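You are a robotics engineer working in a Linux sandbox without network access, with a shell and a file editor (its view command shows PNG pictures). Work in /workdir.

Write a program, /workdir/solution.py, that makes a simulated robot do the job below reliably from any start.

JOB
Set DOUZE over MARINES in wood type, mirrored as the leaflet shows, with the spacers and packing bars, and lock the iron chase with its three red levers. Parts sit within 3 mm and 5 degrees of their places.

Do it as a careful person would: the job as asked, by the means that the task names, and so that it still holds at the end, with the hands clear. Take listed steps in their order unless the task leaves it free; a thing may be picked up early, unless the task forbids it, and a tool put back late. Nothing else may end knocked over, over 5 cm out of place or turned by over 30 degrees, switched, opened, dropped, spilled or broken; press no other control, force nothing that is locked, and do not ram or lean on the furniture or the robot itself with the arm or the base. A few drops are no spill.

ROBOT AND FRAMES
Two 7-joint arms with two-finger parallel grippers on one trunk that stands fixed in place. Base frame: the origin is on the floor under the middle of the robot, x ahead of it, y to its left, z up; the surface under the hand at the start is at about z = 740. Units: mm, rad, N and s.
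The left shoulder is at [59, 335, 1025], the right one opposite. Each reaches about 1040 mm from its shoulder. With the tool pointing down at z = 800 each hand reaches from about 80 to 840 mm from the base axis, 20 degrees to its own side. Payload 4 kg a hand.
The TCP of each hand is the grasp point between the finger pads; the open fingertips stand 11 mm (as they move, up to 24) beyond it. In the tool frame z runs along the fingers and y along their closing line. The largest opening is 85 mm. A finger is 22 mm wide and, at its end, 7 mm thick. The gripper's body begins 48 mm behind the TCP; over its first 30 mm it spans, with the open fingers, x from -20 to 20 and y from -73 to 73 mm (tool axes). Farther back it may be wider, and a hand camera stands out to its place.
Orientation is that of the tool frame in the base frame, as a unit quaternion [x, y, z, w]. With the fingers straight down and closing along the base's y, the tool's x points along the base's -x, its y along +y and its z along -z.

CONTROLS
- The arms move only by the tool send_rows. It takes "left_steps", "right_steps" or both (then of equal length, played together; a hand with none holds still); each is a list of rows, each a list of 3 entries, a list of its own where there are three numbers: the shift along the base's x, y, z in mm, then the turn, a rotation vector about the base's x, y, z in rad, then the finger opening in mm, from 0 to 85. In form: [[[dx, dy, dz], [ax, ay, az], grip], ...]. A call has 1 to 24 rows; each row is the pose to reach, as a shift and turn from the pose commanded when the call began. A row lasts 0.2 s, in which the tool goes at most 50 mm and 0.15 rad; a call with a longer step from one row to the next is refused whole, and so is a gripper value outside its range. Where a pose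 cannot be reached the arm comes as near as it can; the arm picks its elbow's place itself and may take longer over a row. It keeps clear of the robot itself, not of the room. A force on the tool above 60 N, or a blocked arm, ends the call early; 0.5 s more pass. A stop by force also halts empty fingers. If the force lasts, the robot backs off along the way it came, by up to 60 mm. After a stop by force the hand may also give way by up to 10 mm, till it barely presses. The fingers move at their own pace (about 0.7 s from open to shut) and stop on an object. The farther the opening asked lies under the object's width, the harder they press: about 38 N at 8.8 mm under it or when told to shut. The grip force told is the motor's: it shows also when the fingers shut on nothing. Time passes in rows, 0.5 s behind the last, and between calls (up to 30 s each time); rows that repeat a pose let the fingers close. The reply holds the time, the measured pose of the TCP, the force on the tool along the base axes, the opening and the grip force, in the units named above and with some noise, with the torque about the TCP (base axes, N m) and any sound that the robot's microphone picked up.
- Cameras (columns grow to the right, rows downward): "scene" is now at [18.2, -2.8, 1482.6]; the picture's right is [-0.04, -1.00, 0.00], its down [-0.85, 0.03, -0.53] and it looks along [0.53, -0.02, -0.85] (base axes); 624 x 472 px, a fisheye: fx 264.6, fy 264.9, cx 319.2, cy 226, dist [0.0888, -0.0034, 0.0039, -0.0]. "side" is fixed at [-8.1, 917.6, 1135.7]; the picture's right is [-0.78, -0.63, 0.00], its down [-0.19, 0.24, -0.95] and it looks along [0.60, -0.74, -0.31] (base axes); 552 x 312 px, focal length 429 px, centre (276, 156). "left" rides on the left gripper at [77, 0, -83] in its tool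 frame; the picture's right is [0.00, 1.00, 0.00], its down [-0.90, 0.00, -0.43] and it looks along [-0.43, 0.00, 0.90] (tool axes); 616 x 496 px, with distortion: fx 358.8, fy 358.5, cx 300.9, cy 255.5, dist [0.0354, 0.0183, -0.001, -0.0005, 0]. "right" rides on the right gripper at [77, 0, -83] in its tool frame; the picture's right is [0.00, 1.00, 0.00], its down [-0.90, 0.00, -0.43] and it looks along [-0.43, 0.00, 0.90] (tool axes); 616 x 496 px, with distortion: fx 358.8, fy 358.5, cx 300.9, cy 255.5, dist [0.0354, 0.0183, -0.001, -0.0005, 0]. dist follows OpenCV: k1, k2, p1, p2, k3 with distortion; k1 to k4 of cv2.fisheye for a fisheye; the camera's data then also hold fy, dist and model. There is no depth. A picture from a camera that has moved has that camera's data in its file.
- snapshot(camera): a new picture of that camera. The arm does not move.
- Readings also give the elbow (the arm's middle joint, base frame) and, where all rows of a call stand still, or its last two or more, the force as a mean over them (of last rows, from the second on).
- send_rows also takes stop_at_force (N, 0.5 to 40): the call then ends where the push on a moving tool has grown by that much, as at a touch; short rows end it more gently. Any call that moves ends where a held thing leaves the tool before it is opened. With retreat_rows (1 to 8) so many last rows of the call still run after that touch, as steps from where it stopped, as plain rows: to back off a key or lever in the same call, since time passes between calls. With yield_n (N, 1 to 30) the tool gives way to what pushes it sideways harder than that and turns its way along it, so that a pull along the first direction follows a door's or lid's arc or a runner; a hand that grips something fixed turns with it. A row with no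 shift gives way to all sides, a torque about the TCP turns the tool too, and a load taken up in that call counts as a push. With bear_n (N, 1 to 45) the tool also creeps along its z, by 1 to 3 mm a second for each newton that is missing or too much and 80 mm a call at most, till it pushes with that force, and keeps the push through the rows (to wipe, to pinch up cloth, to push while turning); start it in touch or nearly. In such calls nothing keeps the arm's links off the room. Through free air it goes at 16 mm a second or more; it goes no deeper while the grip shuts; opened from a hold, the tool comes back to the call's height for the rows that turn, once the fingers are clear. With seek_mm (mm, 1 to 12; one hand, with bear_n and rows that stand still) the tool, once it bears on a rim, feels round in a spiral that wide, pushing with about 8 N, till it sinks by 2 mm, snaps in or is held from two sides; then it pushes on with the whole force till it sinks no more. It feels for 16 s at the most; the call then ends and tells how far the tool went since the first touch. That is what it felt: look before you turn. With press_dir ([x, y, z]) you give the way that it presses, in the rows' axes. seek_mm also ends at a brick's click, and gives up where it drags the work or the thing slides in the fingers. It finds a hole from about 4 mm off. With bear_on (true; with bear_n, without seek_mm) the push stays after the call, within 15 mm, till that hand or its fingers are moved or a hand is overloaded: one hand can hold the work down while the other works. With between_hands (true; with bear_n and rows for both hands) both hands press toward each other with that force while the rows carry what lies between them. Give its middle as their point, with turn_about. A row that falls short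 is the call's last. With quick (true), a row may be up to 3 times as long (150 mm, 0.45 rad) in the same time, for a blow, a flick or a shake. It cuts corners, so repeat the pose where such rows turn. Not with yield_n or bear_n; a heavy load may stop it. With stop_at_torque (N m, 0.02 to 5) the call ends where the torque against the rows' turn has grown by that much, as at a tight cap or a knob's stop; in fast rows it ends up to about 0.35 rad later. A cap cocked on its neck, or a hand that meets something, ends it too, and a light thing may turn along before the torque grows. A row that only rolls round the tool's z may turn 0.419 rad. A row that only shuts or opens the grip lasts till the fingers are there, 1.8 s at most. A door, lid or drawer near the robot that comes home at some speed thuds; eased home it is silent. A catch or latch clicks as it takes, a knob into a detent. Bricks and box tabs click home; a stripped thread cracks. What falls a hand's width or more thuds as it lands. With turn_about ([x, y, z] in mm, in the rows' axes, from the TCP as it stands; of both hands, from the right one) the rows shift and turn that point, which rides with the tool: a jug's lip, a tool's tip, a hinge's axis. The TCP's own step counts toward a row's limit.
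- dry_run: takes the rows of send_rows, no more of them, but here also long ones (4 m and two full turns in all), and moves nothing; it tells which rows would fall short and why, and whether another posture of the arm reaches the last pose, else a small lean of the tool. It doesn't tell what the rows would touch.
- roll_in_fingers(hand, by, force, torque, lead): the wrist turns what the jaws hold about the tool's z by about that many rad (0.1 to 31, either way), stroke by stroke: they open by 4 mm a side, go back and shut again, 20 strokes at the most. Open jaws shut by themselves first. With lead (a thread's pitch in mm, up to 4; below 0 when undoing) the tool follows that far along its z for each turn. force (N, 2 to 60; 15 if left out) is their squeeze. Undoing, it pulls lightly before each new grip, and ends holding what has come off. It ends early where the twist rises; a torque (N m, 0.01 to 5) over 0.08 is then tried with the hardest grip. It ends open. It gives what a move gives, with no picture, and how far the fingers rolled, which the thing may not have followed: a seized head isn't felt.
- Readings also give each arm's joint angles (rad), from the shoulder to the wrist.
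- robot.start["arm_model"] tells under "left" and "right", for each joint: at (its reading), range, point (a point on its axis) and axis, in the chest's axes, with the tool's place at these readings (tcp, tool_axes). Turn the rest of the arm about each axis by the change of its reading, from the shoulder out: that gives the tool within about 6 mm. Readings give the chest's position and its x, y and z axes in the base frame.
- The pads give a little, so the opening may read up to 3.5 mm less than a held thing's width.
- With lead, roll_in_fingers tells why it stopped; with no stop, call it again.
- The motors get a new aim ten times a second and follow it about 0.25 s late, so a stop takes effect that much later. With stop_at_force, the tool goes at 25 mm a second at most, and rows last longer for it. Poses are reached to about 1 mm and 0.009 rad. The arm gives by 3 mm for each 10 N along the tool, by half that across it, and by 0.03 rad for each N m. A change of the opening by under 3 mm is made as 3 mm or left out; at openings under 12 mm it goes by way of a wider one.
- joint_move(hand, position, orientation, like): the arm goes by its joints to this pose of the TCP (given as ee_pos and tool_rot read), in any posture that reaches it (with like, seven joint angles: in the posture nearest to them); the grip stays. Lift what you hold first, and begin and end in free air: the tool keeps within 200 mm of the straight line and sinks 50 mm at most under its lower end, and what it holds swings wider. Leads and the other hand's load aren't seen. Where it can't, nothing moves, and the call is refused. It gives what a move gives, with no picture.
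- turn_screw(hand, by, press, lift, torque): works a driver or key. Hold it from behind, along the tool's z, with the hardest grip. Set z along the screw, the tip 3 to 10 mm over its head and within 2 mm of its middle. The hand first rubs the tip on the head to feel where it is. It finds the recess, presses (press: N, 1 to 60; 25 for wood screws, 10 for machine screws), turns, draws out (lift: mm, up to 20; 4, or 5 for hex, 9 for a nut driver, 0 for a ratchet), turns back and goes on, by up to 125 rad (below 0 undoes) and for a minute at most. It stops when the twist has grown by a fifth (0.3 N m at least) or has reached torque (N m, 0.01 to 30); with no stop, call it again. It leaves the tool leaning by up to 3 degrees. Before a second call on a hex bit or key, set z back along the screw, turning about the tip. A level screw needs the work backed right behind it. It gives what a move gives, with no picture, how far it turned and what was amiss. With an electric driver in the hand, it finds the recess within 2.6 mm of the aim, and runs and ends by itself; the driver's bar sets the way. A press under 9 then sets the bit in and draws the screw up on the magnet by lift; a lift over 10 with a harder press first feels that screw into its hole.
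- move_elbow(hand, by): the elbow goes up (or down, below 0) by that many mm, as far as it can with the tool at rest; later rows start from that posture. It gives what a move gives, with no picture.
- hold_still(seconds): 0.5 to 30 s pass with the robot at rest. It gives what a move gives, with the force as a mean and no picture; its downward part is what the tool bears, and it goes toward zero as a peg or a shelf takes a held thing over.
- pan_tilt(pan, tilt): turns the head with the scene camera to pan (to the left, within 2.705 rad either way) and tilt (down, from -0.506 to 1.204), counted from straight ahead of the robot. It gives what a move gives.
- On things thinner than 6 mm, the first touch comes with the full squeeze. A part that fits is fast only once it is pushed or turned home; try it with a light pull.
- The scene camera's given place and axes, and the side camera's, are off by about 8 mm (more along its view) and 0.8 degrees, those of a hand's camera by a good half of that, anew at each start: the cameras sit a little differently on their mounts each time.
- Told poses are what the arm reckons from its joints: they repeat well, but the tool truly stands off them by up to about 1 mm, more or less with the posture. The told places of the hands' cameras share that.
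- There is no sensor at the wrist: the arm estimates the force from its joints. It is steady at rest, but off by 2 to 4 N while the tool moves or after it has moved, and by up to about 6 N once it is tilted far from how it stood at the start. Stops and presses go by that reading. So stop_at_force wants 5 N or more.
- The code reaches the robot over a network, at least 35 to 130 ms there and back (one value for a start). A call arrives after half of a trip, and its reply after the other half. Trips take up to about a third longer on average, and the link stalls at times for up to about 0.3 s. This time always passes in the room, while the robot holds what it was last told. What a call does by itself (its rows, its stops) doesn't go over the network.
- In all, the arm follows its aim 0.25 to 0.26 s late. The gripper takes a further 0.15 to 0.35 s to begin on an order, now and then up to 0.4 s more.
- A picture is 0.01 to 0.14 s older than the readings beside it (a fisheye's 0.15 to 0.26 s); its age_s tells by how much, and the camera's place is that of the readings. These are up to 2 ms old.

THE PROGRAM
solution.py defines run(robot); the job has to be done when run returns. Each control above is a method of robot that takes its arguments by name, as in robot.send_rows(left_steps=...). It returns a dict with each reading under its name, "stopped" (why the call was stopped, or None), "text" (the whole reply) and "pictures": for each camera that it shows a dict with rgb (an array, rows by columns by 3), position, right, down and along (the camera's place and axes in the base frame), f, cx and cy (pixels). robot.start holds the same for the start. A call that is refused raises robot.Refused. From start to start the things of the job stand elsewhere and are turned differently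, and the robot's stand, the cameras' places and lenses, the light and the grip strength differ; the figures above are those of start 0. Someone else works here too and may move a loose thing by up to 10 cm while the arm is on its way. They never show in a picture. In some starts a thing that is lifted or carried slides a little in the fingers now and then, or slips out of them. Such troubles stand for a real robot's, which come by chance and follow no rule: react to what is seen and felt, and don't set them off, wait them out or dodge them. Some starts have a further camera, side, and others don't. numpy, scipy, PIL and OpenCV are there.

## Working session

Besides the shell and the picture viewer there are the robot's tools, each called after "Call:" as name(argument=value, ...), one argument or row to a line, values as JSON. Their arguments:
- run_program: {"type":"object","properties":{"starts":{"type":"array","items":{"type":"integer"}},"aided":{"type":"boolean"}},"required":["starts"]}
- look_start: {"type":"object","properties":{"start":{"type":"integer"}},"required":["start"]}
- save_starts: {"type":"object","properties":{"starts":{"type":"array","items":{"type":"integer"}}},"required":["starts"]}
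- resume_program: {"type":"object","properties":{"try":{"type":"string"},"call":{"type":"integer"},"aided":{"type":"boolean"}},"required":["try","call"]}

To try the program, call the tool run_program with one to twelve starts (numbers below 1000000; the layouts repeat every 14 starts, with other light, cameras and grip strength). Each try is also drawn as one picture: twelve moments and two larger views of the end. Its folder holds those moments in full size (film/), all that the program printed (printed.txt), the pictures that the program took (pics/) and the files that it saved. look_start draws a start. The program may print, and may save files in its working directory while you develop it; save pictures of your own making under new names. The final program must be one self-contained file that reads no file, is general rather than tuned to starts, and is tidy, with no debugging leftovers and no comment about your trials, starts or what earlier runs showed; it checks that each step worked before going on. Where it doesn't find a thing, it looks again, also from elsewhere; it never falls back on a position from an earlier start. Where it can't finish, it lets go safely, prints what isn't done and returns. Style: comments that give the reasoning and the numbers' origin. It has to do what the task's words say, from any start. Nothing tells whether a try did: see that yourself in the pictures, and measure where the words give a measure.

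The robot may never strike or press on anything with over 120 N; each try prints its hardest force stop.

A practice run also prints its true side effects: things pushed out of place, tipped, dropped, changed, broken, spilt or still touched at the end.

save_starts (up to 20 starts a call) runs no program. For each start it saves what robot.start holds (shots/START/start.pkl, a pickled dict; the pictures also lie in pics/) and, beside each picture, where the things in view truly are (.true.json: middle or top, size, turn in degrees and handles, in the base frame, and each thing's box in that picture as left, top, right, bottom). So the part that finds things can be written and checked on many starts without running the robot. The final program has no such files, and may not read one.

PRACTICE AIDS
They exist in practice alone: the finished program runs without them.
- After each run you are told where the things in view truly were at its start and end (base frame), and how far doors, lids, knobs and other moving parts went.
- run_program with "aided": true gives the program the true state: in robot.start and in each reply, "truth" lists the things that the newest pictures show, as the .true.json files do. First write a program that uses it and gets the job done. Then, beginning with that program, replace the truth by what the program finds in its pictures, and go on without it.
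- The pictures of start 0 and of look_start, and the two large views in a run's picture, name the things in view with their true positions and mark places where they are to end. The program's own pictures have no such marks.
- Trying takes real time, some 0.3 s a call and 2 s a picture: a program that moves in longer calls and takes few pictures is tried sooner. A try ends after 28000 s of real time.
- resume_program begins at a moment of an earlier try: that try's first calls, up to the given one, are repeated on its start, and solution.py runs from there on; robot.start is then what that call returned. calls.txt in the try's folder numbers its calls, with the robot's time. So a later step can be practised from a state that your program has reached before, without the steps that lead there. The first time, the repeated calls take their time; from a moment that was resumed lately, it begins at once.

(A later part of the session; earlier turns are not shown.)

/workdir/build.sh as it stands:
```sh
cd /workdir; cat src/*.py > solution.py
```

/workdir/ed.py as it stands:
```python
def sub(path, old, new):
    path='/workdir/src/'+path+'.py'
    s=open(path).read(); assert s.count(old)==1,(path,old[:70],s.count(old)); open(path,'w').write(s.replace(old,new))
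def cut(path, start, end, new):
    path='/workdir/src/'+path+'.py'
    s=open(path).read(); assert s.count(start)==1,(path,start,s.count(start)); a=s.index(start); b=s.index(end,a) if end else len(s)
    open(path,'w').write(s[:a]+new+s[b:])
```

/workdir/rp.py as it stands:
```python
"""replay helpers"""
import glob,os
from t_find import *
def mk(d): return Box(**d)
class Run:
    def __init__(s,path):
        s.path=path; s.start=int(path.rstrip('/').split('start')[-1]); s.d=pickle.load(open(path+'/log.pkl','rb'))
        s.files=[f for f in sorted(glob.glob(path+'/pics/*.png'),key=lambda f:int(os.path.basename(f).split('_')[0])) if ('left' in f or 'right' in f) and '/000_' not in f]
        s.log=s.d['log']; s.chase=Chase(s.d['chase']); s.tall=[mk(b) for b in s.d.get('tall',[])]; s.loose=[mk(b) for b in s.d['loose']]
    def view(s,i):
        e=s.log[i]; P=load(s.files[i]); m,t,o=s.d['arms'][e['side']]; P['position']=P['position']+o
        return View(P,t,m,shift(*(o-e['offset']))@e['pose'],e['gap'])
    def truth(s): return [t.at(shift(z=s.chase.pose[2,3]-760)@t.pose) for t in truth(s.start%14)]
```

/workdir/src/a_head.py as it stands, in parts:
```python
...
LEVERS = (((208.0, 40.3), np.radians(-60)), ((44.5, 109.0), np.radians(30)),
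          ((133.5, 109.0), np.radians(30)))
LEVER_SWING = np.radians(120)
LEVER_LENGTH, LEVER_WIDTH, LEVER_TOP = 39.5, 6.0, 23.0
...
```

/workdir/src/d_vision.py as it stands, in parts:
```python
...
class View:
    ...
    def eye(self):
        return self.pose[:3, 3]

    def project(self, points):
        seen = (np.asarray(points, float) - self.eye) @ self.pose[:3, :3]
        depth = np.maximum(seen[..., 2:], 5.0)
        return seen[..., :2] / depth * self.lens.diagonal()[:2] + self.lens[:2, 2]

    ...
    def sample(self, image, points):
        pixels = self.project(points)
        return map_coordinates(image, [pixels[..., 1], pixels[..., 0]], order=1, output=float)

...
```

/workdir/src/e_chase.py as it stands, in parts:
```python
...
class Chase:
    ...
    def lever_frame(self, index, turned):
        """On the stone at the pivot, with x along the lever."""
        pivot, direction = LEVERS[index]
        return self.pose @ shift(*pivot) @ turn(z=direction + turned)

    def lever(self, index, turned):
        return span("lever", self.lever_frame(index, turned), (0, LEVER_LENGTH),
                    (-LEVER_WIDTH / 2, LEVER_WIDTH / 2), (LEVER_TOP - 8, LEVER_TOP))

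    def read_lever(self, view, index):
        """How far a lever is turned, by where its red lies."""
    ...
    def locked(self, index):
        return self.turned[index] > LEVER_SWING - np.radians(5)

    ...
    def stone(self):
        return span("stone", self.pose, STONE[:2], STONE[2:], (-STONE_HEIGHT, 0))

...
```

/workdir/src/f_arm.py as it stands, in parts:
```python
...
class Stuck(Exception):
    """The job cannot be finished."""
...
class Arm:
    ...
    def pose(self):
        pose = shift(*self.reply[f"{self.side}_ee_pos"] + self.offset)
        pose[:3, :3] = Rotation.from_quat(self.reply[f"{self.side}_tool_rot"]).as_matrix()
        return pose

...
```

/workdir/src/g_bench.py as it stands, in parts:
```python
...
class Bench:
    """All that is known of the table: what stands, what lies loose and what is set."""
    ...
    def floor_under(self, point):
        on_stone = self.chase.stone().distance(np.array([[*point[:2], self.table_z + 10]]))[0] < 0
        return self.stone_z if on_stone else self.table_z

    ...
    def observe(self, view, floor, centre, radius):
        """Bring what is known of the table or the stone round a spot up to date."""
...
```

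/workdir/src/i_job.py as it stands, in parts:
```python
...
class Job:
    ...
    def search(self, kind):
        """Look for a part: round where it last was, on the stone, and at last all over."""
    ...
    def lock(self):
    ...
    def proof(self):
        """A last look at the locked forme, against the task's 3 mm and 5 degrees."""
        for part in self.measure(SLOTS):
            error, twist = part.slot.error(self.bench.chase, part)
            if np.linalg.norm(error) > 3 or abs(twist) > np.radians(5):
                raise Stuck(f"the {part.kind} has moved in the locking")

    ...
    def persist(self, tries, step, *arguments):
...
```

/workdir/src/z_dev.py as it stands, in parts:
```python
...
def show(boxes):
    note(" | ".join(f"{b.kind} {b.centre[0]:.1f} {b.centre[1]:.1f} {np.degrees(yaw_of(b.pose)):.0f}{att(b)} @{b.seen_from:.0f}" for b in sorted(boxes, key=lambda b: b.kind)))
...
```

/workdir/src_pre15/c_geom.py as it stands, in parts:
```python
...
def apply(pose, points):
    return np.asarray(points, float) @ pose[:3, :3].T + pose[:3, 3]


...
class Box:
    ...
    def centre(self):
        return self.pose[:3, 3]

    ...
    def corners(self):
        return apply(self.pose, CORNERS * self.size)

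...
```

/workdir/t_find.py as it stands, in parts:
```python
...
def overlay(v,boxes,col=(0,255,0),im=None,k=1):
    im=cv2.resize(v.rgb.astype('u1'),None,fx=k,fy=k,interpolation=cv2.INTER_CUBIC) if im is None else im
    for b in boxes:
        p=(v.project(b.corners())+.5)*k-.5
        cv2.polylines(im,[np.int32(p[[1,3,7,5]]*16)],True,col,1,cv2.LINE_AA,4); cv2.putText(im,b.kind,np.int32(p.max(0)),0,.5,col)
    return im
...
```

```bash
cd /workdir && grep -n "SETBACK\|REPLY\|END\|STUCK" runs/015*/notes.txt | cut -c1-200; tail -n 70 runs/015_start8/notes.txt | cut -c1-330
```

```text
runs/015_start12/notes.txt:183:END real 921.08 cpu 77.95 #90 c473
runs/015_start8/notes.txt:284:STUCK a lever does not go home #129 c581
runs/015_start8/notes.txt:285:END real 1262.02 cpu 234.13 #129 c584
runs/015_start9/notes.txt:7:SETBACK the fingers did not close on the spacer #24 c69
runs/015_start9/notes.txt:215:END real 958.89 cpu 73.97 #93 c528
  refit S 0.98 [0. 0.] #108 c451
  carry S left to [679.  -6. 770.]  1.12 38.0 [33.  0.  0.] [29.  0.  0.] #108 c451
  gripped left 24 24.4 [0.2  0.86 0.64] [1.6 0.5 0.3] #108 c454
  landed False [ 0.58  0.38 -0.1 ] [-0.3  0.5  1.8] 24.4 #108 c456
== 14 S 1125.7 #108 c458
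  off S 21.8 13.8 0.6 #109 c460
  push True S [ 0. -1.] 21.85 #109 c464
  off S 2.2 13.9 0.7 #110 c466
  push True S [1. 0.] 13.87 #110 c470
  off S 1.0 0.3 0.6 #111 c472
  refit strip 0.82 [1.54 2.09] #112 c474
  off S 1.6 0.2 0.4 | E -0.2 1.5 0.4 | N -0.5 1.1 0.1 | I -0.4 0.6 -0.5 | R -0.3 1.2 0.5 | A -0.7 0.1 0.4 | M -0.9 1.4 0.5 | strip 2.1 -1.5 -0.7 | space 1.2 0.1 0.5 | E 0.3 -0.1 -0.3 | Z 0.1 -0.1 0.2 | U 0.2 -0.1 0.1 | O -0.6 -0.1 0.4 | D -0.6 -0.2 -0.0 | space -0.4 0.1 -0.1 #112 c474
  push False strip [ 0. -1.] 2.09 #112 c474
== 15 long bar 1157.3 #112 c474
  refit long bar 0.98 [-0.01  0.02] #114 c480
  carry long bar right to [ 630. -379.  747.]  3.34 30.62 [272. -23.   0.] [256. -23.   0.] #114 c480
  gripped right 12 12.7 [ 0.63 -0.33  0.96] [-1.2  0.2  3.2] #114 c484
  landed False [ 0.44 -0.13  0.55] [-0.6 -1.   1.4] 12.7 #114 c486
== 15 long bar 1197.6 #114 c488
  refit long bar 0.99 [-0.01  0.27] #116 c494
  carry long bar right to [665. -83. 767.]  0.9 26.0 [70.  0.  0.] [299.   0.   0.] #116 c494
  gripped right 12 12.0 [ 0.1  -0.11 -0.54] [-1.4  0.7 -0.1] #116 c498
  landed False [ 0.07 -0.21 -0.2 ] [-1.1  0.7  1.8] 12.0 #116 c502
== 15 long bar 1234.7 #116 c504
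  off long  20.1 3.3 0.0 #117 c506
  push True long bar [ 0. -1.] 20.05 #117 c510
  off long  0.2 3.1 -0.0 #118 c512
  refit spacer 0.92 [-0.49  1.36] #119 c514
  off long  -0.2 3.1 -0.1 | S 1.7 0.3 0.1 | E 0.0 1.0 0.2 | N -0.6 0.9 0.4 | I -0.3 0.5 1.0 | R -0.3 1.0 0.3 | A -0.8 0.4 0.2 | M -1.1 0.8 0.6 | strip 2.0 -0.2 0.5 | space 1.4 0.5 0.2 | E 0.4 -0.1 -0.4 | Z 0.2 -0.1 -0.1 | U 0.1 0.1 0.5 | O -0.9 0.1 -1.1 | D -0.9 0.1 0.7 | space -0.7 0.4 0.3 #119 c514
  push False strip [ 0. -1.] 2.0 #119 c514
== 16 short bar 1255.2 #119 c514
  refit short bar 0.99 [0.08 0.  ] #120 c517
  carry short bar left to [681.  -6. 767.]  0.78 26.0 [34.  0.  0.] [30.  0.  0.] #120 c517
  gripped left 12 12.0 [ 0.66 -0.58 -0.39] [-1.2 -0.8 -0.4] #120 c520
  landed False [0.21 0.3  0.  ] [0.6 1.1 1.4] 12.0 #120 c523
== 16 short bar 1285.9 #120 c525
  off short 3.2 32.9 0.2 #121 c527
  push True short bar [1. 0.] 32.86 #121 c531
  off short 3.8 0.0 0.2 #122 c533
  refit strip 0.76 [2.13 0.94] #123 c535
  off short 3.9 0.0 0.3 | long  -0.3 3.0 0.1 | S 1.0 0.2 0.5 | E -0.2 0.7 0.7 | N -0.7 0.7 -0.1 | I -0.4 0.0 0.4 | R -0.5 0.4 0.5 | A -0.7 -0.0 0.4 | M -1.1 0.2 0.7 | strip 0.0 0.0 0.0 | space -0.4 0.1 -0.4 | E 0.2 -0.2 -0.3 | Z 0.1 -0.2 0.3 | U 0.0 -0.1 0.6 | O -0.7 -0.3 -0.2 | D -0.8 -0.3 0.5 | space -0.5 0.1 0.4 #123 c535
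  levers [1.33 1.02 1.48] #124 c537
  lever left [ 1.7  2.1 -0.3] None #124 c541
  lever left [1.1 3.4 0.3] None #124 c542
  lever left [0.6 6.2 1.9] None #124 c543
  lever left [-0.2 -0.7 -2.8] None #124 c544
  levers [118.24   0.62   1.15] #125 c546
  lever right [-3.2  4.6 -0.7] None #125 c551
  lever right [-4.9  3.   1. ] None #125 c552
  lever right [-8.8  4.3  1.5] None #125 c553
  lever right [-13.5   3.5   6.8] None #125 c554
  lever right [-0.2 -0.9  1.2] None #125 c555
  levers [119.84 114.77   2.45] #126 c557
  lever right [-2.9  1.7 -0.9] None #126 c560
  lever right [-5.4  4.9 -0.8] None #126 c561
  lever right [-10.7   6.1   1.3] None #126 c562
  lever right [-1.5  1.9  0.3] None #126 c563
  levers [119.64 114.85   2.44] #127 c565
  lever right [-0.5  0.7 -0.6] None #127 c568
  lever right [-3.8  3.  -0.1] None #127 c569
  lever right [-8.5  4.4  1.4] None #127 c570
  lever right [ 0.4 -0.2  0.1] None #127 c571
  levers [119.75 114.38   2.65] #128 c573
  lever right [ 0.9  2.7 -3.1] None #128 c576
  lever right [-4.1  4.6 -1.1] None #128 c577
  lever right [-7.1  6.2  1.2] None #128 c578
  lever right [ 1.7 -0.7  0.7] None #128 c579
  levers [120.16 114.89   2.79] #129 c581
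STUCK a lever does not go home #129 c581
END real 1262.02 cpu 234.13 #129 c584
```

View /workdir/runs/015_start8/film.png

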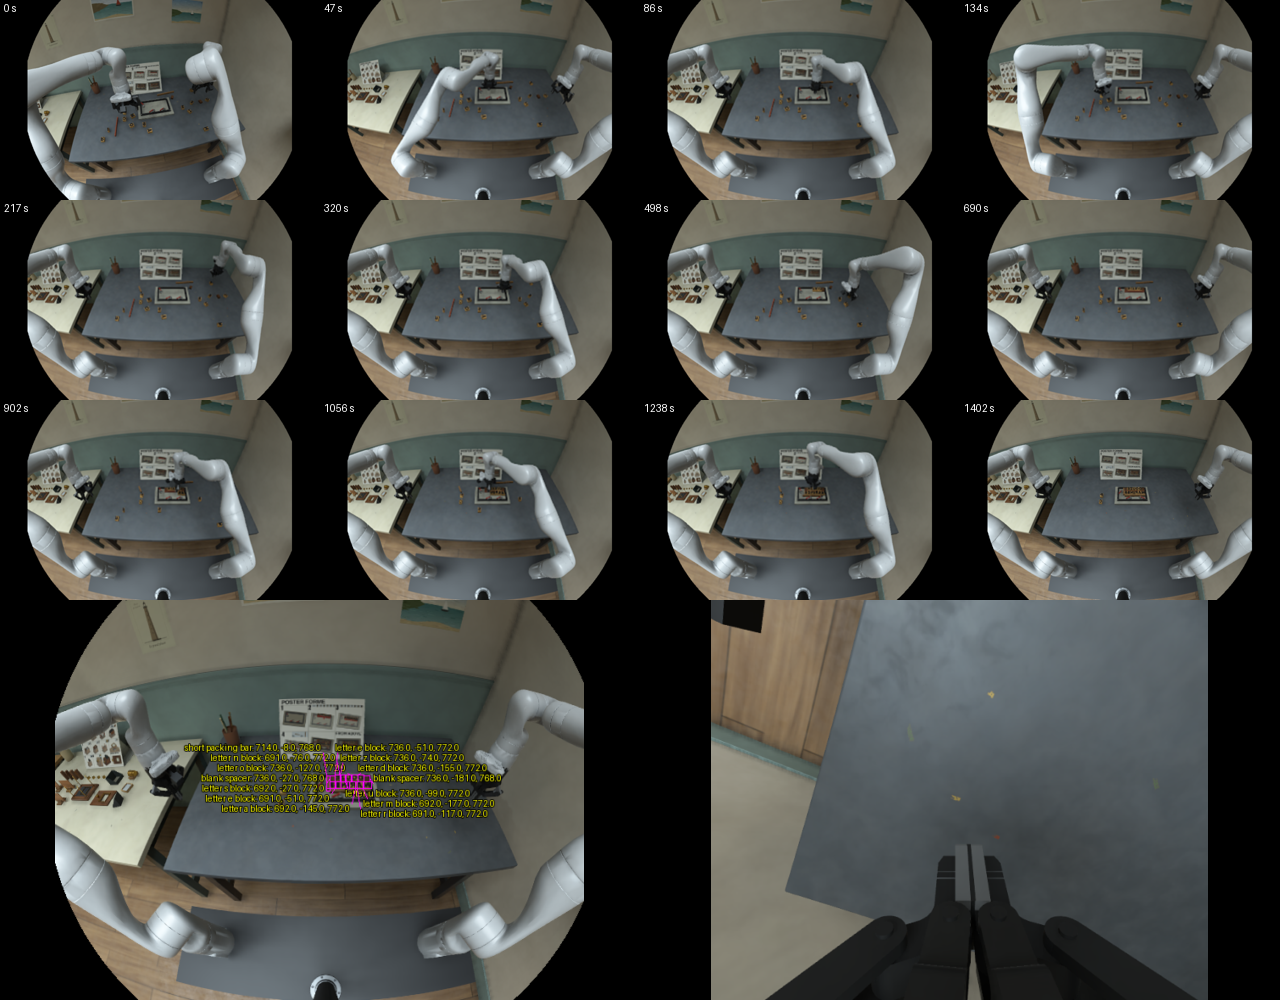

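```bash
cd /workdir && export OMP_NUM_THREADS=1 && sed -i 's/^def mk(d): return Box(\*\*d)/def mk(d): return Box(**{k:(SLOTS[v] if k=="slot" and v is not None else v) for k,v in d.items()})/' rp.py && cat > t_lev.py <<'EOF'
from rp import *
ims=[]
for a in sys.argv[1:]:
    p,i=a.split(':'); r=Run('runs/'+p); v=r.view(int(i)); ch=r.chase; k=3
    im=cv2.resize(v.rgb.astype('u1'),None,fx=k,fy=k,interpolation=cv2.INTER_CUBIC)
    t=[ch.read_lever(v,j) for j in range(3)]; print(np.degrees(t))
    im=overlay(v,[replace(ch.lever(j,LEVER_SWING),kind='') for j in range(3)],im=im,k=k)
    px=v.project(ch.stone().corners())*k; lo=np.maximum(px.min(0),0).astype(int); hi=px.max(0).astype(int)
    im=im[lo[1]:hi[1],lo[0]:hi[0]]; ims.append(cv2.resize(im,(1100,im.shape[0]*1100//im.shape[1])))
Image.fromarray(np.vstack(ims)).save('v/a.png')
EOF
python3 t_lev.py 015_start8:129 015_start9:92; grep -h "levers \[" runs/01[345]*/notes.txt | awk '{print}' | grep -v "^$" | cut -c1-120 | awk 'NR%1==0' | tail -n 75; grep -n "lever" runs/014_start7/notes.txt | cut -c1-150
```

```text
[120.16 114.89   2.79]
[119.41 117.74 118.97]
  levers [(np.float64(2.6), np.float64(0.36)), (np.float64(0.0), np.float64(0.27)), (np.float64(0.9), np.float64(0.25))]
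  levers [(np.float64(117.7), np.float64(0.28)), (np.float64(-0.1), np.float64(0.26)), (np.float64(0.5), np.float64(0.25
  levers [(np.float64(117.7), np.float64(0.28)), (np.float64(118.0), np.float64(0.34)), (np.float64(0.6), np.float64(0.2
  levers [(np.float64(117.4), np.float64(0.28)), (np.float64(117.7), np.float64(0.34)), (np.float64(118.8), np.float64(0
  levers [(np.float64(3.2), np.float64(0.38)), (np.float64(-0.2), np.float64(0.25)), (np.float64(0.5), np.float64(0.24))
  levers [(np.float64(116.7), np.float64(0.29)), (np.float64(-0.1), np.float64(0.24)), (np.float64(0.8), np.float64(0.22
  levers [(np.float64(116.8), np.float64(0.29)), (np.float64(118.4), np.float64(0.33)), (np.float64(1.1), np.float64(0.2
  levers [(np.float64(116.7), np.float64(0.29)), (np.float64(118.1), np.float64(0.34)), (np.float64(118.8), np.float64(0
  levers [(np.float64(0.7), np.float64(0.37)), (np.float64(-0.7), np.float64(0.26)), (np.float64(-0.2), np.float64(0.24)
  levers [(np.float64(118.4), np.float64(0.28)), (np.float64(-0.7), np.float64(0.26)), (np.float64(-0.0), np.float64(0.2
  levers [(np.float64(119.1), np.float64(0.28)), (np.float64(117.8), np.float64(0.34)), (np.float64(0.4), np.float64(0.2
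  levers [(np.float64(118.0), np.float64(0.28)), (np.float64(118.1), np.float64(0.34)), (np.float64(118.8), np.float64(0
  levers [(np.float64(0.3), np.float64(0.37)), (np.float64(0.4), np.float64(0.32)), (np.float64(0.8), np.float64(0.28))]
  levers [(np.float64(118.3), np.float64(0.3)), (np.float64(0.0), np.float64(0.32)), (np.float64(0.3), np.float64(0.28))
  levers [(np.float64(119.2), np.float64(0.33)), (np.float64(117.3), np.float64(0.35)), (np.float64(0.7), np.float64(0.2
  levers [(np.float64(119.4), np.float64(0.33)), (np.float64(117.2), np.float64(0.36)), (np.float64(117.9), np.float64(0
  levers [(np.float64(0.5), np.float64(0.39)), (np.float64(-0.2), np.float64(0.26)), (np.float64(0.7), np.float64(0.25))
  levers [(np.float64(119.0), np.float64(0.34)), (np.float64(0.2), np.float64(0.26)), (np.float64(1.0), np.float64(0.24)
  levers [(np.float64(119.4), np.float64(0.33)), (np.float64(117.6), np.float64(0.34)), (np.float64(1.4), np.float64(0.2
  levers [(np.float64(119.5), np.float64(0.34)), (np.float64(118.3), np.float64(0.35)), (np.float64(119.6), np.float64(0
  levers [(np.float64(-0.6), np.float64(0.37)), (np.float64(0.1), np.float64(0.28)), (np.float64(0.6), np.float64(0.26))
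  levers [(np.float64(120.3), np.float64(0.28)), (np.float64(0.7), np.float64(0.28)), (np.float64(1.3), np.float64(0.25)
  levers [(np.float64(119.8), np.float64(0.29)), (np.float64(116.2), np.float64(0.35)), (np.float64(1.0), np.float64(0.2
  levers [(np.float64(119.2), np.float64(0.28)), (np.float64(115.7), np.float64(0.35)), (np.float64(117.1), np.float64(0
  levers [(np.float64(1.8), np.float64(0.43)), (np.float64(1.7), np.float64(0.41)), (np.float64(2.7), np.float64(0.4))] 
  levers [(np.float64(119.0), np.float64(0.3)), (np.float64(-0.2), np.float64(0.25)), (np.float64(0.7), np.float64(0.25)
  levers [(np.float64(119.4), np.float64(0.42)), (np.float64(114.9), np.float64(0.42)), (np.float64(2.3), np.float64(0.4
  levers [(np.float64(120.0), np.float64(0.42)), (np.float64(114.9), np.float64(0.41)), (np.float64(2.9), np.float64(0.4
  levers [(np.float64(120.1), np.float64(0.42)), (np.float64(114.9), np.float64(0.41)), (np.float64(3.0), np.float64(0.4
  levers [(np.float64(119.9), np.float64(0.42)), (np.float64(115.0), np.float64(0.42)), (np.float64(2.7), np.float64(0.4
  levers [(np.float64(120.1), np.float64(0.42)), (np.float64(115.2), np.float64(0.42)), (np.float64(116.0), np.float64(0
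  levers [(np.float64(0.1), np.float64(0.37)), (np.float64(0.4), np.float64(0.29)), (np.float64(1.1), np.float64(0.27))]
  levers [(np.float64(120.1), np.float64(0.28)), (np.float64(-0.6), np.float64(0.29)), (np.float64(0.4), np.float64(0.27
  levers [(np.float64(119.0), np.float64(0.31)), (np.float64(117.3), np.float64(0.36)), (np.float64(0.8), np.float64(0.2
  levers [(np.float64(118.8), np.float64(0.31)), (np.float64(117.3), np.float64(0.37)), (np.float64(118.4), np.float64(0
  levers [(np.float64(0.3), np.float64(0.35)), (np.float64(0.5), np.float64(0.3)), (np.float64(1.0), np.float64(0.27))] 
  levers [(np.float64(119.4), np.float64(0.3)), (np.float64(0.2), np.float64(0.31)), (np.float64(0.9), np.float64(0.27))
  levers [(np.float64(119.3), np.float64(0.32)), (np.float64(117.6), np.float64(0.36)), (np.float64(1.0), np.float64(0.2
  levers [(np.float64(119.1), np.float64(0.32)), (np.float64(117.9), np.float64(0.36)), (np.float64(118.5), np.float64(0
  levers [(np.float64(1.0), np.float64(0.39)), (np.float64(-0.7), np.float64(0.25)), (np.float64(0.4), np.float64(0.25))
  levers [(np.float64(119.0), np.float64(0.32)), (np.float64(-0.5), np.float64(0.25)), (np.float64(0.6), np.float64(0.25
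  levers [(np.float64(117.7), np.float64(0.33)), (np.float64(116.8), np.float64(0.35)), (np.float64(0.8), np.float64(0.2
  levers [(np.float64(117.8), np.float64(0.33)), (np.float64(116.9), np.float64(0.35)), (np.float64(118.1), np.float64(0
  levers [(np.float64(0.9), np.float64(0.39)), (np.float64(1.7), np.float64(0.39)), (np.float64(1.2), np.float64(0.38))]
  levers [(np.float64(119.2), np.float64(0.4)), (np.float64(2.0), np.float64(0.39)), (np.float64(1.5), np.float64(0.38))
  levers [(np.float64(120.5), np.float64(0.39)), (np.float64(114.4), np.float64(0.41)), (np.float64(2.8), np.float64(0.3
  levers [(np.float64(118.9), np.float64(0.4)), (np.float64(115.0), np.float64(0.41)), (np.float64(0.6), np.float64(0.38
  levers [(np.float64(118.6), np.float64(0.39)), (np.float64(114.9), np.float64(0.41)), (np.float64(0.9), np.float64(0.3
  levers [(np.float64(119.5), np.float64(0.39)), (np.float64(113.3), np.float64(0.41)), (np.float64(1.8), np.float64(0.3
  levers [(np.float64(119.4), np.float64(0.4)), (np.float64(114.8), np.float64(0.41)), (np.float64(116.4), np.float64(0.
  levers [ 1.69 -0.1   0.91] #86 c436
  levers [117.78   0.49   1.24] #87 c446
  levers [118.54 117.81   0.85] #88 c457
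  levers [118.   117.17 118.94] #89 c468
  levers [1.33 1.02 1.48] #124 c537
  levers [118.24   0.62   1.15] #125 c546
  levers [119.84 114.77   2.45] #126 c557
  levers [119.64 114.85   2.44] #127 c565
  levers [119.75 114.38   2.65] #128 c573
  levers [120.16 114.89   2.79] #129 c581
  levers [ 0.35 -0.53  0.29] #89 c491
  levers [118.75  -0.36   0.35] #90 c503
  levers [119.09 118.09   0.06] #91 c514
  levers [119.41 117.74 118.97] #92 c523
168:  levers [(np.float64(0.9), np.float64(0.39)), (np.float64(1.7), np.float64(0.39)), (np.float64(1.2), np.float64(0.38))] #88 c467
169:  lever 0 left 114.0 107.99 [ 2.3  2.3 -0.3] None #88 c472
170:  lever 0 left 122.0 115.88 [ 2.5  0.6 -0.5] None #88 c473
171:  lever 0 left 128.0 120.59 [ 2.6  2.7 -0.6] None #88 c474
172:  lever 0 left 134.0 121.27 [5.7 6.  0.4] None #88 c475
173:  levers [(np.float64(119.2), np.float64(0.4)), (np.float64(2.0), np.float64(0.39)), (np.float64(1.5), np.float64(0.38))] #89 c480
174:  lever 1 right 114.0 109.59 [-2.2  3.1  1.7] None #89 c484
175:  lever 1 right 122.0 116.79 [-3.2  2.9  1.5] None #89 c485
176:  lever 1 right 128.0 117.44 [-7.7  3.9  2.4] None #89 c486
177:  levers [(np.float64(120.5), np.float64(0.39)), (np.float64(114.4), np.float64(0.41)), (np.float64(2.8), np.float64(0.38))] #90 c489
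178:  lever 1 right 114.0 113.71 [-1.5  0.5  0. ] None #90 c492
179:  lever 1 right 122.0 116.7 [-4.6  4.9  0.6] None #90 c493
180:  lever 1 right 128.0 117.58 [-7.5  4.8  0.5] None #90 c494
181:  levers [(np.float64(118.9), np.float64(0.4)), (np.float64(115.0), np.float64(0.41)), (np.float64(0.6), np.float64(0.38))] #91 c497
182:  lever 1 right 114.0 113.45 [ 1.2 -0.2 -0.8] None #91 c500
183:  lever 1 right 122.0 116.93 [-4.2  2.2  0.4] None #91 c501
184:  lever 1 right 128.0 117.4 [-8.5  4.7  1.4] None #91 c502
185:  levers [(np.float64(118.6), np.float64(0.39)), (np.float64(114.9), np.float64(0.41)), (np.float64(0.9), np.float64(0.38))] #92 c505
186:  lever 1 right 114.0 113.21 [-0.3  0.1  0.4] None #92 c508
187:  lever 1 right 122.0 117.51 [-3.2  3.3  1.7] None #92 c509
188:  lever 1 right 128.0 117.31 [-8.4  3.5  1.8] None #92 c510
189:  levers [(np.float64(119.5), np.float64(0.39)), (np.float64(113.3), np.float64(0.41)), (np.float64(1.8), np.float64(0.38))] #93 c513
190:  lever 2 right 114.0 108.69 [-3.   2.4  2. ] None #93 c517
191:  lever 2 right 122.0 115.34 [-3.1  3.9 -0.9] None #93 c518
192:  lever 2 right 128.0 117.36 [-6.3  4.7 -0.2] None #93 c519
193:  lever 2 right 134.0 118.25 [-10.5   5.6   1.7] None #93 c520
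194:  levers [(np.float64(119.4), np.float64(0.4)), (np.float64(114.8), np.float64(0.41)), (np.float64(116.4), np.float64(0.38))] #94 c523
```

View /workdir/v/a.png

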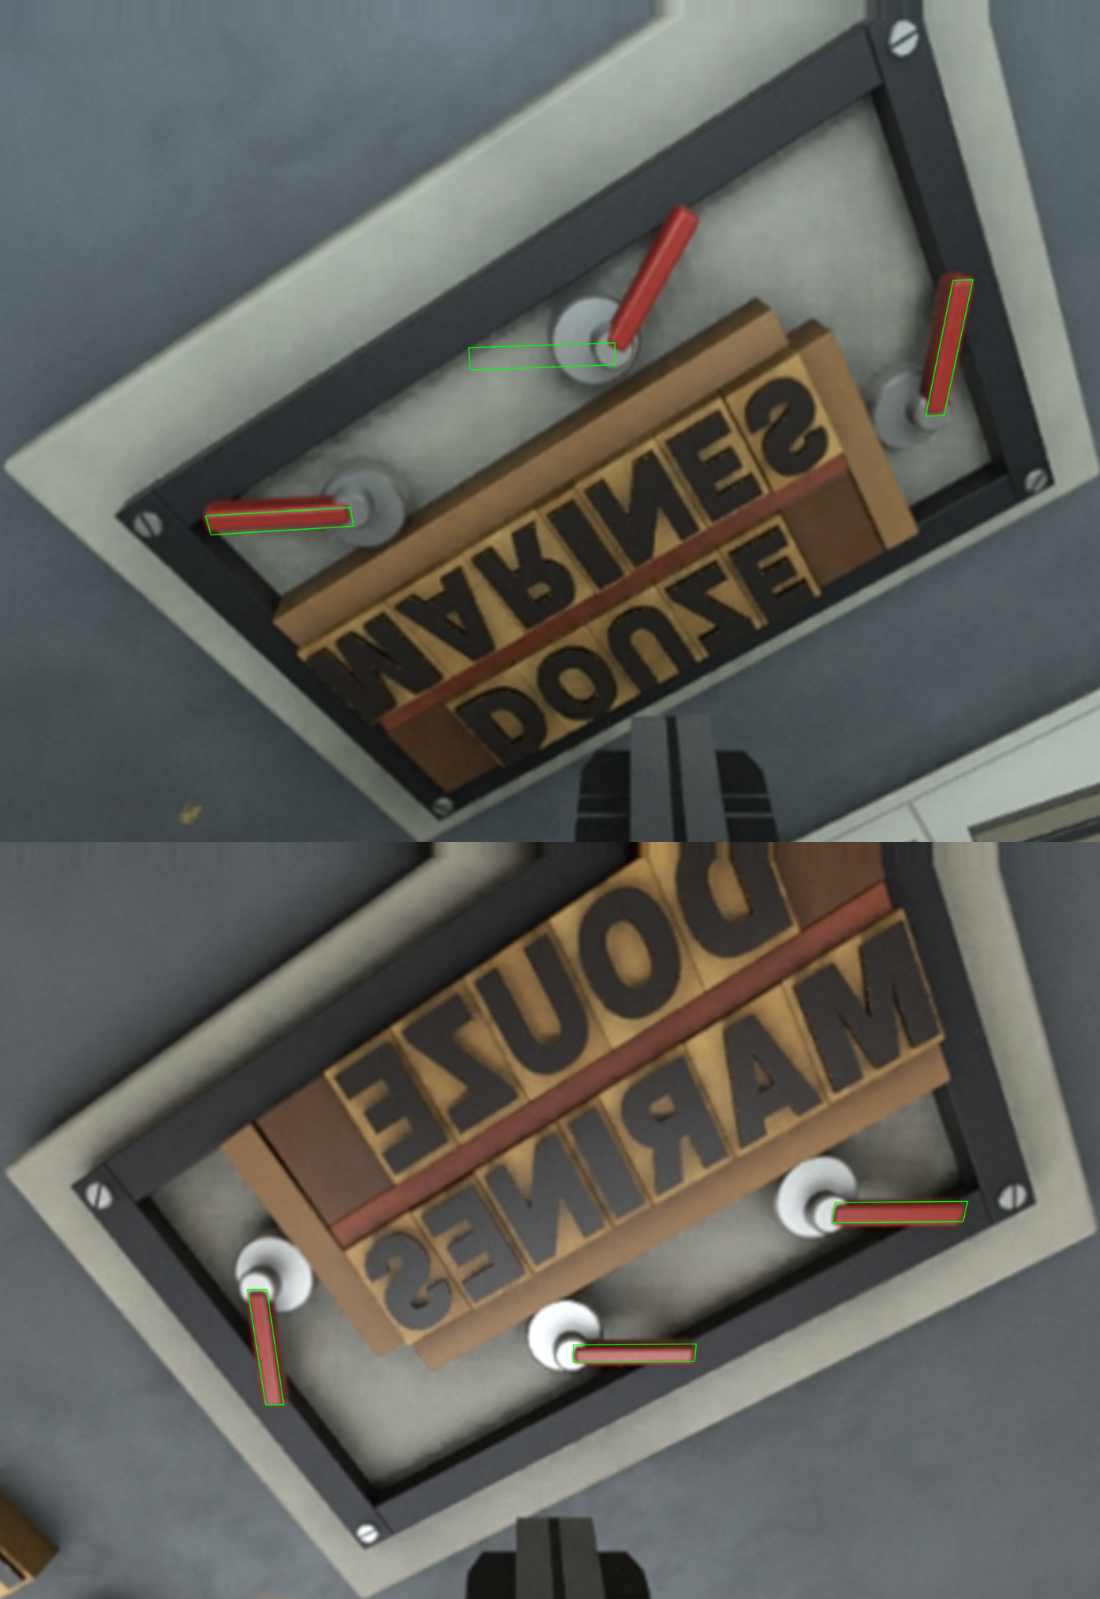

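```bash
cd /workdir && export OMP_NUM_THREADS=1 && cat > /tmp/t.py <<'EOF'
import sys; sys.path.insert(0,'/workdir')
from rp import *
import re
def rd(self,view,index,z):
    angles = np.radians(np.arange(-30, 150, 0.5))
    top = np.array(list(itertools.product(np.linspace(16, 36, 9), (-2.5, 0, 2.5), [z])))
    red = np.array([view.sample(view.redness - view.warmth / 2, apply(self.lever_frame(index, angle), top)).mean() for angle in angles])
    return np.degrees(np.average(angles, weights=np.maximum(red - 0.7 * red.max(), 1e-9)))
out={z:[] for z in (22,20.5,19)}
for p in sorted(glob.glob('runs/01[45]*')):
    L=[l for l in open(p+'/notes.txt') if 'levers [' in l]
    if not L: continue
    r=Run(p); 
    for z in out: out[z].append([rd(r.chase,r.view(int(re.search(r'#(\d+)',l)[1])),j,z) for l in (L[0],L[-1]) for j in range(3)])
for z,a in out.items():
    a=np.array(a); a[a[:,5]<50,5]=np.nan; print(z,np.nanmean(a,0).round(1),np.nanstd(a,0).round(1),np.nanmin(a,0).round(1))
EOF
python3 /tmp/t.py; sed -n 1,40p runs/015_start9/notes.txt | cut -c1-250
```

```text
22 [  0.7   0.3   0.9 119.1 116.8 118.1] [0.7 0.8 0.7 0.7 1.2 1.1] [ -0.6  -0.7  -0.2 117.8 114.8 116. ]
20.5 [  1.8   1.5   1.5 117.8 116.6 117.2] [0.6 0.5 0.4 0.6 0.7 0.6] [  0.7   0.7   0.6 116.6 115.1 115.9]
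19 [  2.9   2.6   2.1 116.5 116.4 116.3] [0.9 0.5 0.6 0.6 1.  0.8] [  0.8   1.4   1.  115.3 114.4 114.7]
left [-5.21 -0.54  1.36] [-3.1   2.59  0.44] [755.11 -42.75 759.74] 90.07 #7 c24
right [-1.23  0.73 -7.01] [ 0.96  8.01 -9.93] [754.6  -43.67 759.75] 90.09 #15 c45
A 712.4 268.4 -39 @270 | C 610.9 340.0 94 @273 | D 560.2 -97.8 -131 @287 | E 740.8 -416.0 110 @297 | E 741.8 -141.7 -70 @279 | I 527.5 132.1 72 @290 | M 459.9 16.5 -19 @261 | N 534.6 -21.3 -82 @284 | O 515.6 382.7 38 @312 | P 681.3 340.1 90 @275 | R 
== 0 spacer 120.6 #23 c62
  refit spacer 0.96 [-0.03  0.  ] #24 c65
  carry spacer right to [716. -23. 768.]  0.76 50.0 [184.  -0. -10.] [291.   0. -10.] #24 c65
SETBACK the fingers did not close on the spacer #24 c69
  inspect [ 570. -453.] True #25 c73
spacer 530.0 -195.7 110 @298 | spacer 587.6 -535.9 166 @259 #25 c73
== 0 spacer 142.0 #25 c73
  refit spacer 0.97 [-0.02  0.07] #26 c75
  carry spacer right to [716. -23. 768.]  0.73 50.0 [174.   0. -10.] [291.   0. -10.] #26 c75
  gripped right 36 36.0 [0.74 0.21 0.27] [ 0.   0.2 -0.9] #26 c78
  landed False [ 1.04 -0.36  0.3 ] [-0.3 -0.1  1.1] 36.0 #26 c80
== 0 spacer 166.5 #26 c84
  off space 0.4 19.4 -0.0 #27 c86
  push True spacer [1. 0.] 19.44 #27 c90
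  off space 0.7 0.4 0.0 #28 c92
== 1 D 182.9 #28 c92
  refit D 0.98 [0.04 0.04] #29 c94
  carry D right to [716.   3. 771.]  1.48 50.0 [160.  -0. -20.] [289.   0. -20.] #29 c94
  gripped right 36 36.0 [ 0.29 -0.18  0.56] [ 0.7 -0.1 -0.8] #29 c97
  landed False [ 0.37  0.49 -0.1 ] [ 0.4 -1.   0.9] 36.0 #29 c100
== 1 D 213.9 #29 c104
  off D 0.3 20.8 0.4 #30 c106
  push True D [1. 0.] 20.81 #30 c110
  off D 0.4 0.3 0.2 #31 c112
== 2 O 229.9 #31 c112
  refit O 0.99 [-0.01 -0.  ] #32 c115
  carry O left to [716.  31. 771.]  0.72 50.0 [28.  0. 10.] [110.  -0.  10.] #32 c115
  gripped left 36 36.0 [ 0.37 -0.41 -0.03] [-0.1  1.3 -0.2] #32 c118
  landed False [0.39 0.47 0.  ] [-0.7  0.8  1.9] 36.0 #32 c120
== 2 O 258.6 #32 c124
  off O 0.0 21.2 0.1 #33 c126
  push True O [1. 0.] 21.19 #33 c130
  off O -0.5 0.3 -0.9 #34 c132
== 3 U 274.5 #34 c132
  refit U 0.98 [-0.05 -0.01] #35 c135
  carry U right to [730.  72. 771.]  1.64 36.0 [168.   0.  20.] [216.   0.  20.] #35 c135
  gripped right 26 26.4 [0.39 0.32 0.57] [ 0.4 -1.   0.3] #35 c138
```

```bash
cd /workdir && export OMP_NUM_THREADS=1 && cat > /tmp/t.py <<'EOF'
import sys; sys.path.insert(0,'/workdir')
from rp import *
import re
def rd(ch,view,index,a0):
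    F=ch.lever_frame(index,a0); rs=np.arange(10,35,1.); ys=np.arange(-9,9.01,.25); c=[]
    for r in rs:
        red=view.sample(view.redness-view.warmth/2,apply(F,np.c_[np.full(len(ys),r),ys,np.full(len(ys),20.5)]))
        w=np.clip(red/red.max()-.35,0,.3); c.append((w*ys).sum()/w.sum())
    k,b=np.polyfit(rs,c,1); return np.degrees(a0+np.arctan(k)),b
out=[]
for p in sorted(glob.glob('runs/01[345]*')):
    L=[l for l in open(p+'/notes.txt') if 'levers [' in l and '#' in l]
    if not L: continue
    r=Run(p); out.append([rd(r.chase,r.view(int(re.search(r'#(\d+)',l)[1])),j,a) for l,a in ((L[0],0),(L[-1],LEVER_SWING)) for j in range(3)])
    print(p,np.array(out[-1])[:,0].round(1))
a=np.array(out); print(np.median(a,0).T.round(2))
EOF
python3 /tmp/t.py
```

```text
runs/013_start11 [ -1.   -1.4  -1.7 121.2 121.9 123.5]
runs/013_start6 [ -0.8  -2.3  -1.8 121.1 121.7 123.3]
runs/014_start1 [ -1.   -1.8  -2.1 121.1 121.8 122.8]
runs/014_start10 [ -1.2  -1.5  -1.6 121.  120.8 121.6]
runs/014_start13 [ -0.6  -2.6  -2.9 120.6 122.5 124.9]
runs/014_start14 [ -1.6  -1.5  -1.9 121.  121.5 122.8]
runs/014_start16 [ -0.1   0.5   1.5 118.4 118.8 118.6]
runs/014_start17 [ -1.6  -1.9  -1.5 121.6 121.4 122.1]
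runs/014_start18 [ -1.   -1.4  -1.2 120.4 120.8 121.6]
runs/014_start19 [ -0.5  -1.6  -1.2 121.  121.4 122.5]
runs/014_start7 [  0.    1.5   1.3 118.5 118.1 118.2]
runs/015_start12 [ -0.8  -2.9  -3.1 121.1 121.6 125.2]
runs/015_start8 [ -0.7   0.7   0.4 119.  118.  114.7]
runs/015_start9 [ -1.4  -1.7  -2.2 122.1 121.5 122.8]
[[ -0.92  -1.56  -1.62 121.   121.45 122.65]
 [  1.37   1.49   1.49  -1.42  -2.04  -2.56]]
```

```bash
cd /workdir && cat > /tmp/e3.py <<'EOF'
import sys; sys.path.insert(0,'/workdir')
from ed import sub, cut
sub('e_chase','''        top = np.array(list(itertools.product(np.linspace(16, 36, 9), (-2.5, 0, 2.5), [LEVER_TOP - 1])))
        red = np.array([view.sample(view.redness - view.warmth / 2, apply(
            self.lever_frame(index, angle), top)).mean() for angle in angles])
''','''        # Somewhat under its top, since a slanting look shows its red side as well.
        core = np.array(list(itertools.product(np.linspace(16, 36, 9), (-2.5, 0, 2.5), [LEVER_TOP - 2.5])))
        red = np.array([view.sample(view.redness - view.warmth / 2, apply(
            self.lever_frame(index, angle), core)).mean() for angle in angles])
''')
sub('e_chase','''        return self.turned[index] > LEVER_SWING - np.radians(5)
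''','''        """At its stop a lever reads up to 5 degrees short."""
        return self.turned[index] > LEVER_SWING - np.radians(7)
''')
cut('i_job','''    def lock(self):''','''    def proof(self):''','''    def lock(self):
        chase = self.bench.chase
        self.persist(3, self.read_levers)
        for index, _ in itertools.product(range(len(LEVERS)), range(4)):
            if not chase.locked(index):
                with contextlib.suppress(Stuck):
                    self.persist(1, self.swing, index)
                self.persist(3, self.read_levers)
        if not all(map(chase.locked, range(len(LEVERS)))):
            raise Stuck("a lever does not go home")

''')
EOF
python3 /tmp/e3.py; grep -n "search\|inspect\|carry\|wood" runs/015_start8/notes.txt | cut -c1-260 | head -90
```

```text
4:  search M #26 c69
5:  inspect [690. -79.] True #27 c71
7:  inspect [ 528. -619.] True #28 c73
9:  inspect [ 510. -679.] True #29 c75
11:  inspect [ 852. -619.] True #30 c77
13:  inspect [ 690. -629.] True #31 c79
15:  inspect [ 960. -504.] True #32 c81
17:  inspect [ 420. -429.] True #33 c83
19:  inspect [ 555. -429.] True #34 c85
21:  inspect [ 330. -429.] True #35 c87
23:  inspect [ 810. -446.] True #36 c89
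25:  inspect [ 690. -429.] True #37 c91
27:  inspect [1005. -279.] True #38 c93
29:  inspect [ 870. -129.] True #39 c95
31:  inspect [ 420. -129.] True #40 c97
33:  inspect [ 330. -179.] True #41 c99
35:  inspect [510. -29.] True #42 c101
37:  inspect [825. 171.] True #43 c104
38:wood 646.9 123.2 108 @inf #43 c104
39:  inspect [570. 187.] True #44 c106
44:  carry spacer right to [ 715. -173.  767.]  0.12 50.0 [242.   0.   0.] [284.   0.   0.] #45 c110
54:  carry D right to [ 715. -147.  770.]  0.21 50.0 [33.  0.  0.] [286.   0.   0.] #48 c129
63:  carry O right to [ 715. -119.  770.]  0.55 50.0 [207.   0.   0.] [288.   0.   0.] #51 c149
72:  carry U right to [ 584. -479.  750.]  1.34 40.0 [161.  -0.  24.] [154.  -0.  24.] #54 c169
77:  carry U right to [715. -92. 770.]  0.22 50.0 [70.  0.  0.] [290.   0.   0.] #55 c179
86:  carry Z right to [715. -67. 770.]  0.98 50.0 [ 70.  -0. -10.] [288.  -0. -10.] #59 c201
95:  carry E right to [715. -44. 770.]  0.72 50.0 [303.  -0. -10.] [289.  -0. -10.] #62 c223
104:  carry spacer right to [715. -20. 767.]  0.96 50.0 [298.   0. -10.] [291.  -0. -10.] #65 c243
113:  carry strip left to [692. -98. 767.]  1.37 22.0 [185.   0. -20.] [297.   0. -20.] #68 c263
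123:  carry M left to [ 685. -155.  770.]  1.63 48.0 [307.  -0. -20.] [ 43.   0. -20.] #71 c287
126:  search S #71 c298
127:  inspect [ 693. -155.] True #72 c301
129:  inspect [ 693. -185.] True #73 c303
131:  inspect [ 603. -155.] True #74 c305
133:  inspect [690. -79.] True #75 c307
135:  inspect [ 528. -619.] True #76 c309
137:  inspect [ 510. -679.] True #77 c311
139:  inspect [ 852. -619.] True #78 c313
141:  inspect [ 690. -629.] True #79 c315
143:  inspect [ 960. -504.] True #80 c317
145:  inspect [ 420. -429.] True #81 c319
147:  inspect [ 555. -429.] True #82 c321
149:  inspect [ 330. -429.] True #83 c323
151:  inspect [ 810. -446.] True #84 c325
153:  inspect [ 690. -429.] True #85 c327
155:  inspect [1005. -279.] True #86 c329
157:  inspect [ 870. -129.] True #87 c331
159:  inspect [ 420. -129.] True #88 c333
161:  inspect [ 330. -179.] True #89 c335
163:  inspect [480. -13.] True #90 c337
172:  carry A right to [ 685. -123.  770.]  0.57 43.0 [122.   0.   0.] [18.  0.  0.] #93 c347
181:  carry R left to [685. -95. 770.]  1.42 41.0 [180.  -0. -20.] [ 40.   0. -20.] #96 c367
190:  carry I left to [685. -75. 770.]  0.94 28.0 [194.  -0. -10.] [ 36.  -0. -10.] #99 c390
199:  carry N right to [685. -54. 770.]  0.32 42.0 [71.  0.  0.] [24.  0.  0.] #102 c411
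208:  carry E right to [685. -29. 770.]  0.37 36.0 [189.   0.   0.] [26.  0.  0.] #105 c430
217:  carry S left to [679.  -6. 770.]  1.12 38.0 [33.  0.  0.] [29.  0.  0.] #108 c451
231:  carry long bar right to [ 630. -379.  747.]  3.34 30.62 [272. -23.   0.] [256. -23.   0.] #114 c480
236:  carry long bar right to [665. -83. 767.]  0.9 26.0 [70.  0.  0.] [299.   0.   0.] #116 c494
248:  carry short bar left to [681.  -6. 767.]  0.78 26.0 [34.  0.  0.] [30.  0.  0.] #120 c517
```

```bash
cd /workdir && export OMP_NUM_THREADS=1 && sh build.sh && sed -n 3p runs/015_start8/notes.txt; cat > t_obs.py <<'EOF'
from rp import *
# t_obs.py run idx... : replay observe on the logged bench
r=Run('runs/'+sys.argv[1]); ims=[]
for i in map(int,sys.argv[2:]):
    v=r.view(i); e=r.log[i]; B=Bench(r.chase,r.tall,[mk(b) for b in e['parts']]); B.upset=e['upset']
    c=v.eye+v.pose[:3,2]*(B.table_z-v.eye[2])/v.pose[2,2]
    im=overlay(v,B.loose,(255,255,0)); old=list(B.parts); t0=time.time()
    if B.floor_under(c)>B.table_z or B.upset: B.observe(v,B.stone_z,c,280)
    B.observe(v,B.table_z,c,280)
    print(i,f'{time.time()-t0:.1f}s gone',[(b.kind,b.centre.round()) for b in old if b not in B.parts]); show([b for b in B.parts if b not in old])
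    im=overlay(v,[b for b in B.parts if b not in old],im=im); im[v.free==0]//=2; ims.append(im)
while len(ims)%3 and len(ims)>3: ims.append(ims[0]*0)
im=np.vstack([np.hstack(ims[k:k+3]) for k in range(0,len(ims),3)]); Image.fromarray(im).save('v/a.png')
EOF
python3 t_obs.py 015_start8 22 23 24 25 26 71
```

```text
A 465.6 -6.6 7 @282 | C 609.2 189.0 94 @283 | D 679.4 -596.4 -56 @298 | E 638.8 -323.1 -98 @266 | E 676.4 -425.6 44 @269 | I 523.7 320.4 -76 @281 | N 384.8 -434.4 2 @272 | N 630.9 117.2 -154 @309 | O 539.4 129.0 17 @277 | P 679.7 189.1 90 @271 | R 443.3 357.7 -85 @279 | S 530.3 27.8 90 @279 | U 848.7 -493.6 -86 @340 | Z 581.8 -368.1 -69 @280 | long bar 855.3 -214.3 96 @278 | short bar 761.2 215.7 113 @287 | spacer 786.8 -265.4 -116 @280 | spacer 674.4 -517.1 101 @274 | strip 552.8 255.1 177 @290 #26 c69
22 4.5s gone [('O', array([539., 129., 750.]))]
C 610.3 189.2 94 @278 | M 631.9 117.6 25 @274 | O 538.3 128.6 16 @266 | P 680.9 189.2 90 @299 | strip 551.5 256.1 177 @301 | wood 523.4 317.9 14 @334 #-1 c0
23 2.3s gone [('S', array([530.,  29., 750.])), ('M', array([632., 118., 750.])), ('O', array([538., 129., 750.])), ('wood', array([523., 318., 751.]))]
M 632.9 118.0 25 @310 | O 539.4 129.0 -163 @277 | S 530.3 27.8 90 @279 | wood 450.2 351.0 90 @inf | wood 524.2 319.4 2 @357 #-1 c0
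24 3.3s gone [('C', array([610., 189., 750.])), ('P', array([681., 189., 750.]))]
C 609.2 189.0 94 @283 | P 679.7 189.1 89 @271 | short bar 761.3 215.8 113 @287 #-1 c0
25 2.2s gone [('strip', array([551., 256., 747.])), ('wood', array([450., 351., 751.])), ('wood', array([524., 319., 751.]))]
I 523.7 320.5 -75 @281 | R 443.3 357.7 -86 @279 | strip 552.2 255.0 177 @290 #-1 c0
26 1.0s gone [('D', array([ 678., -596.,  750.])), ('U', array([ 847., -493.,  750.])), ('E', array([ 676., -426.,  750.])), ('wood', array([ 674., -517.,  751.]))]
E 676.4 -425.7 43 @269 | O 679.3 -596.2 124 @298 | U 848.7 -493.6 -86 @340 | spacer 674.4 -517.1 101 @274 #-1 c0
71 5.6s gone [('P', array([681., 189., 750.])), ('M', array([631., 118., 750.])), ('S', array([529.,  28., 750.])), ('C', array([610., 188., 750.]))]
C 610.6 187.9 94 @164 | M 632.0 116.1 25 @196 | P 681.2 188.0 90 @190 | S 528.8 25.3 90 @256 #-1 c0
```

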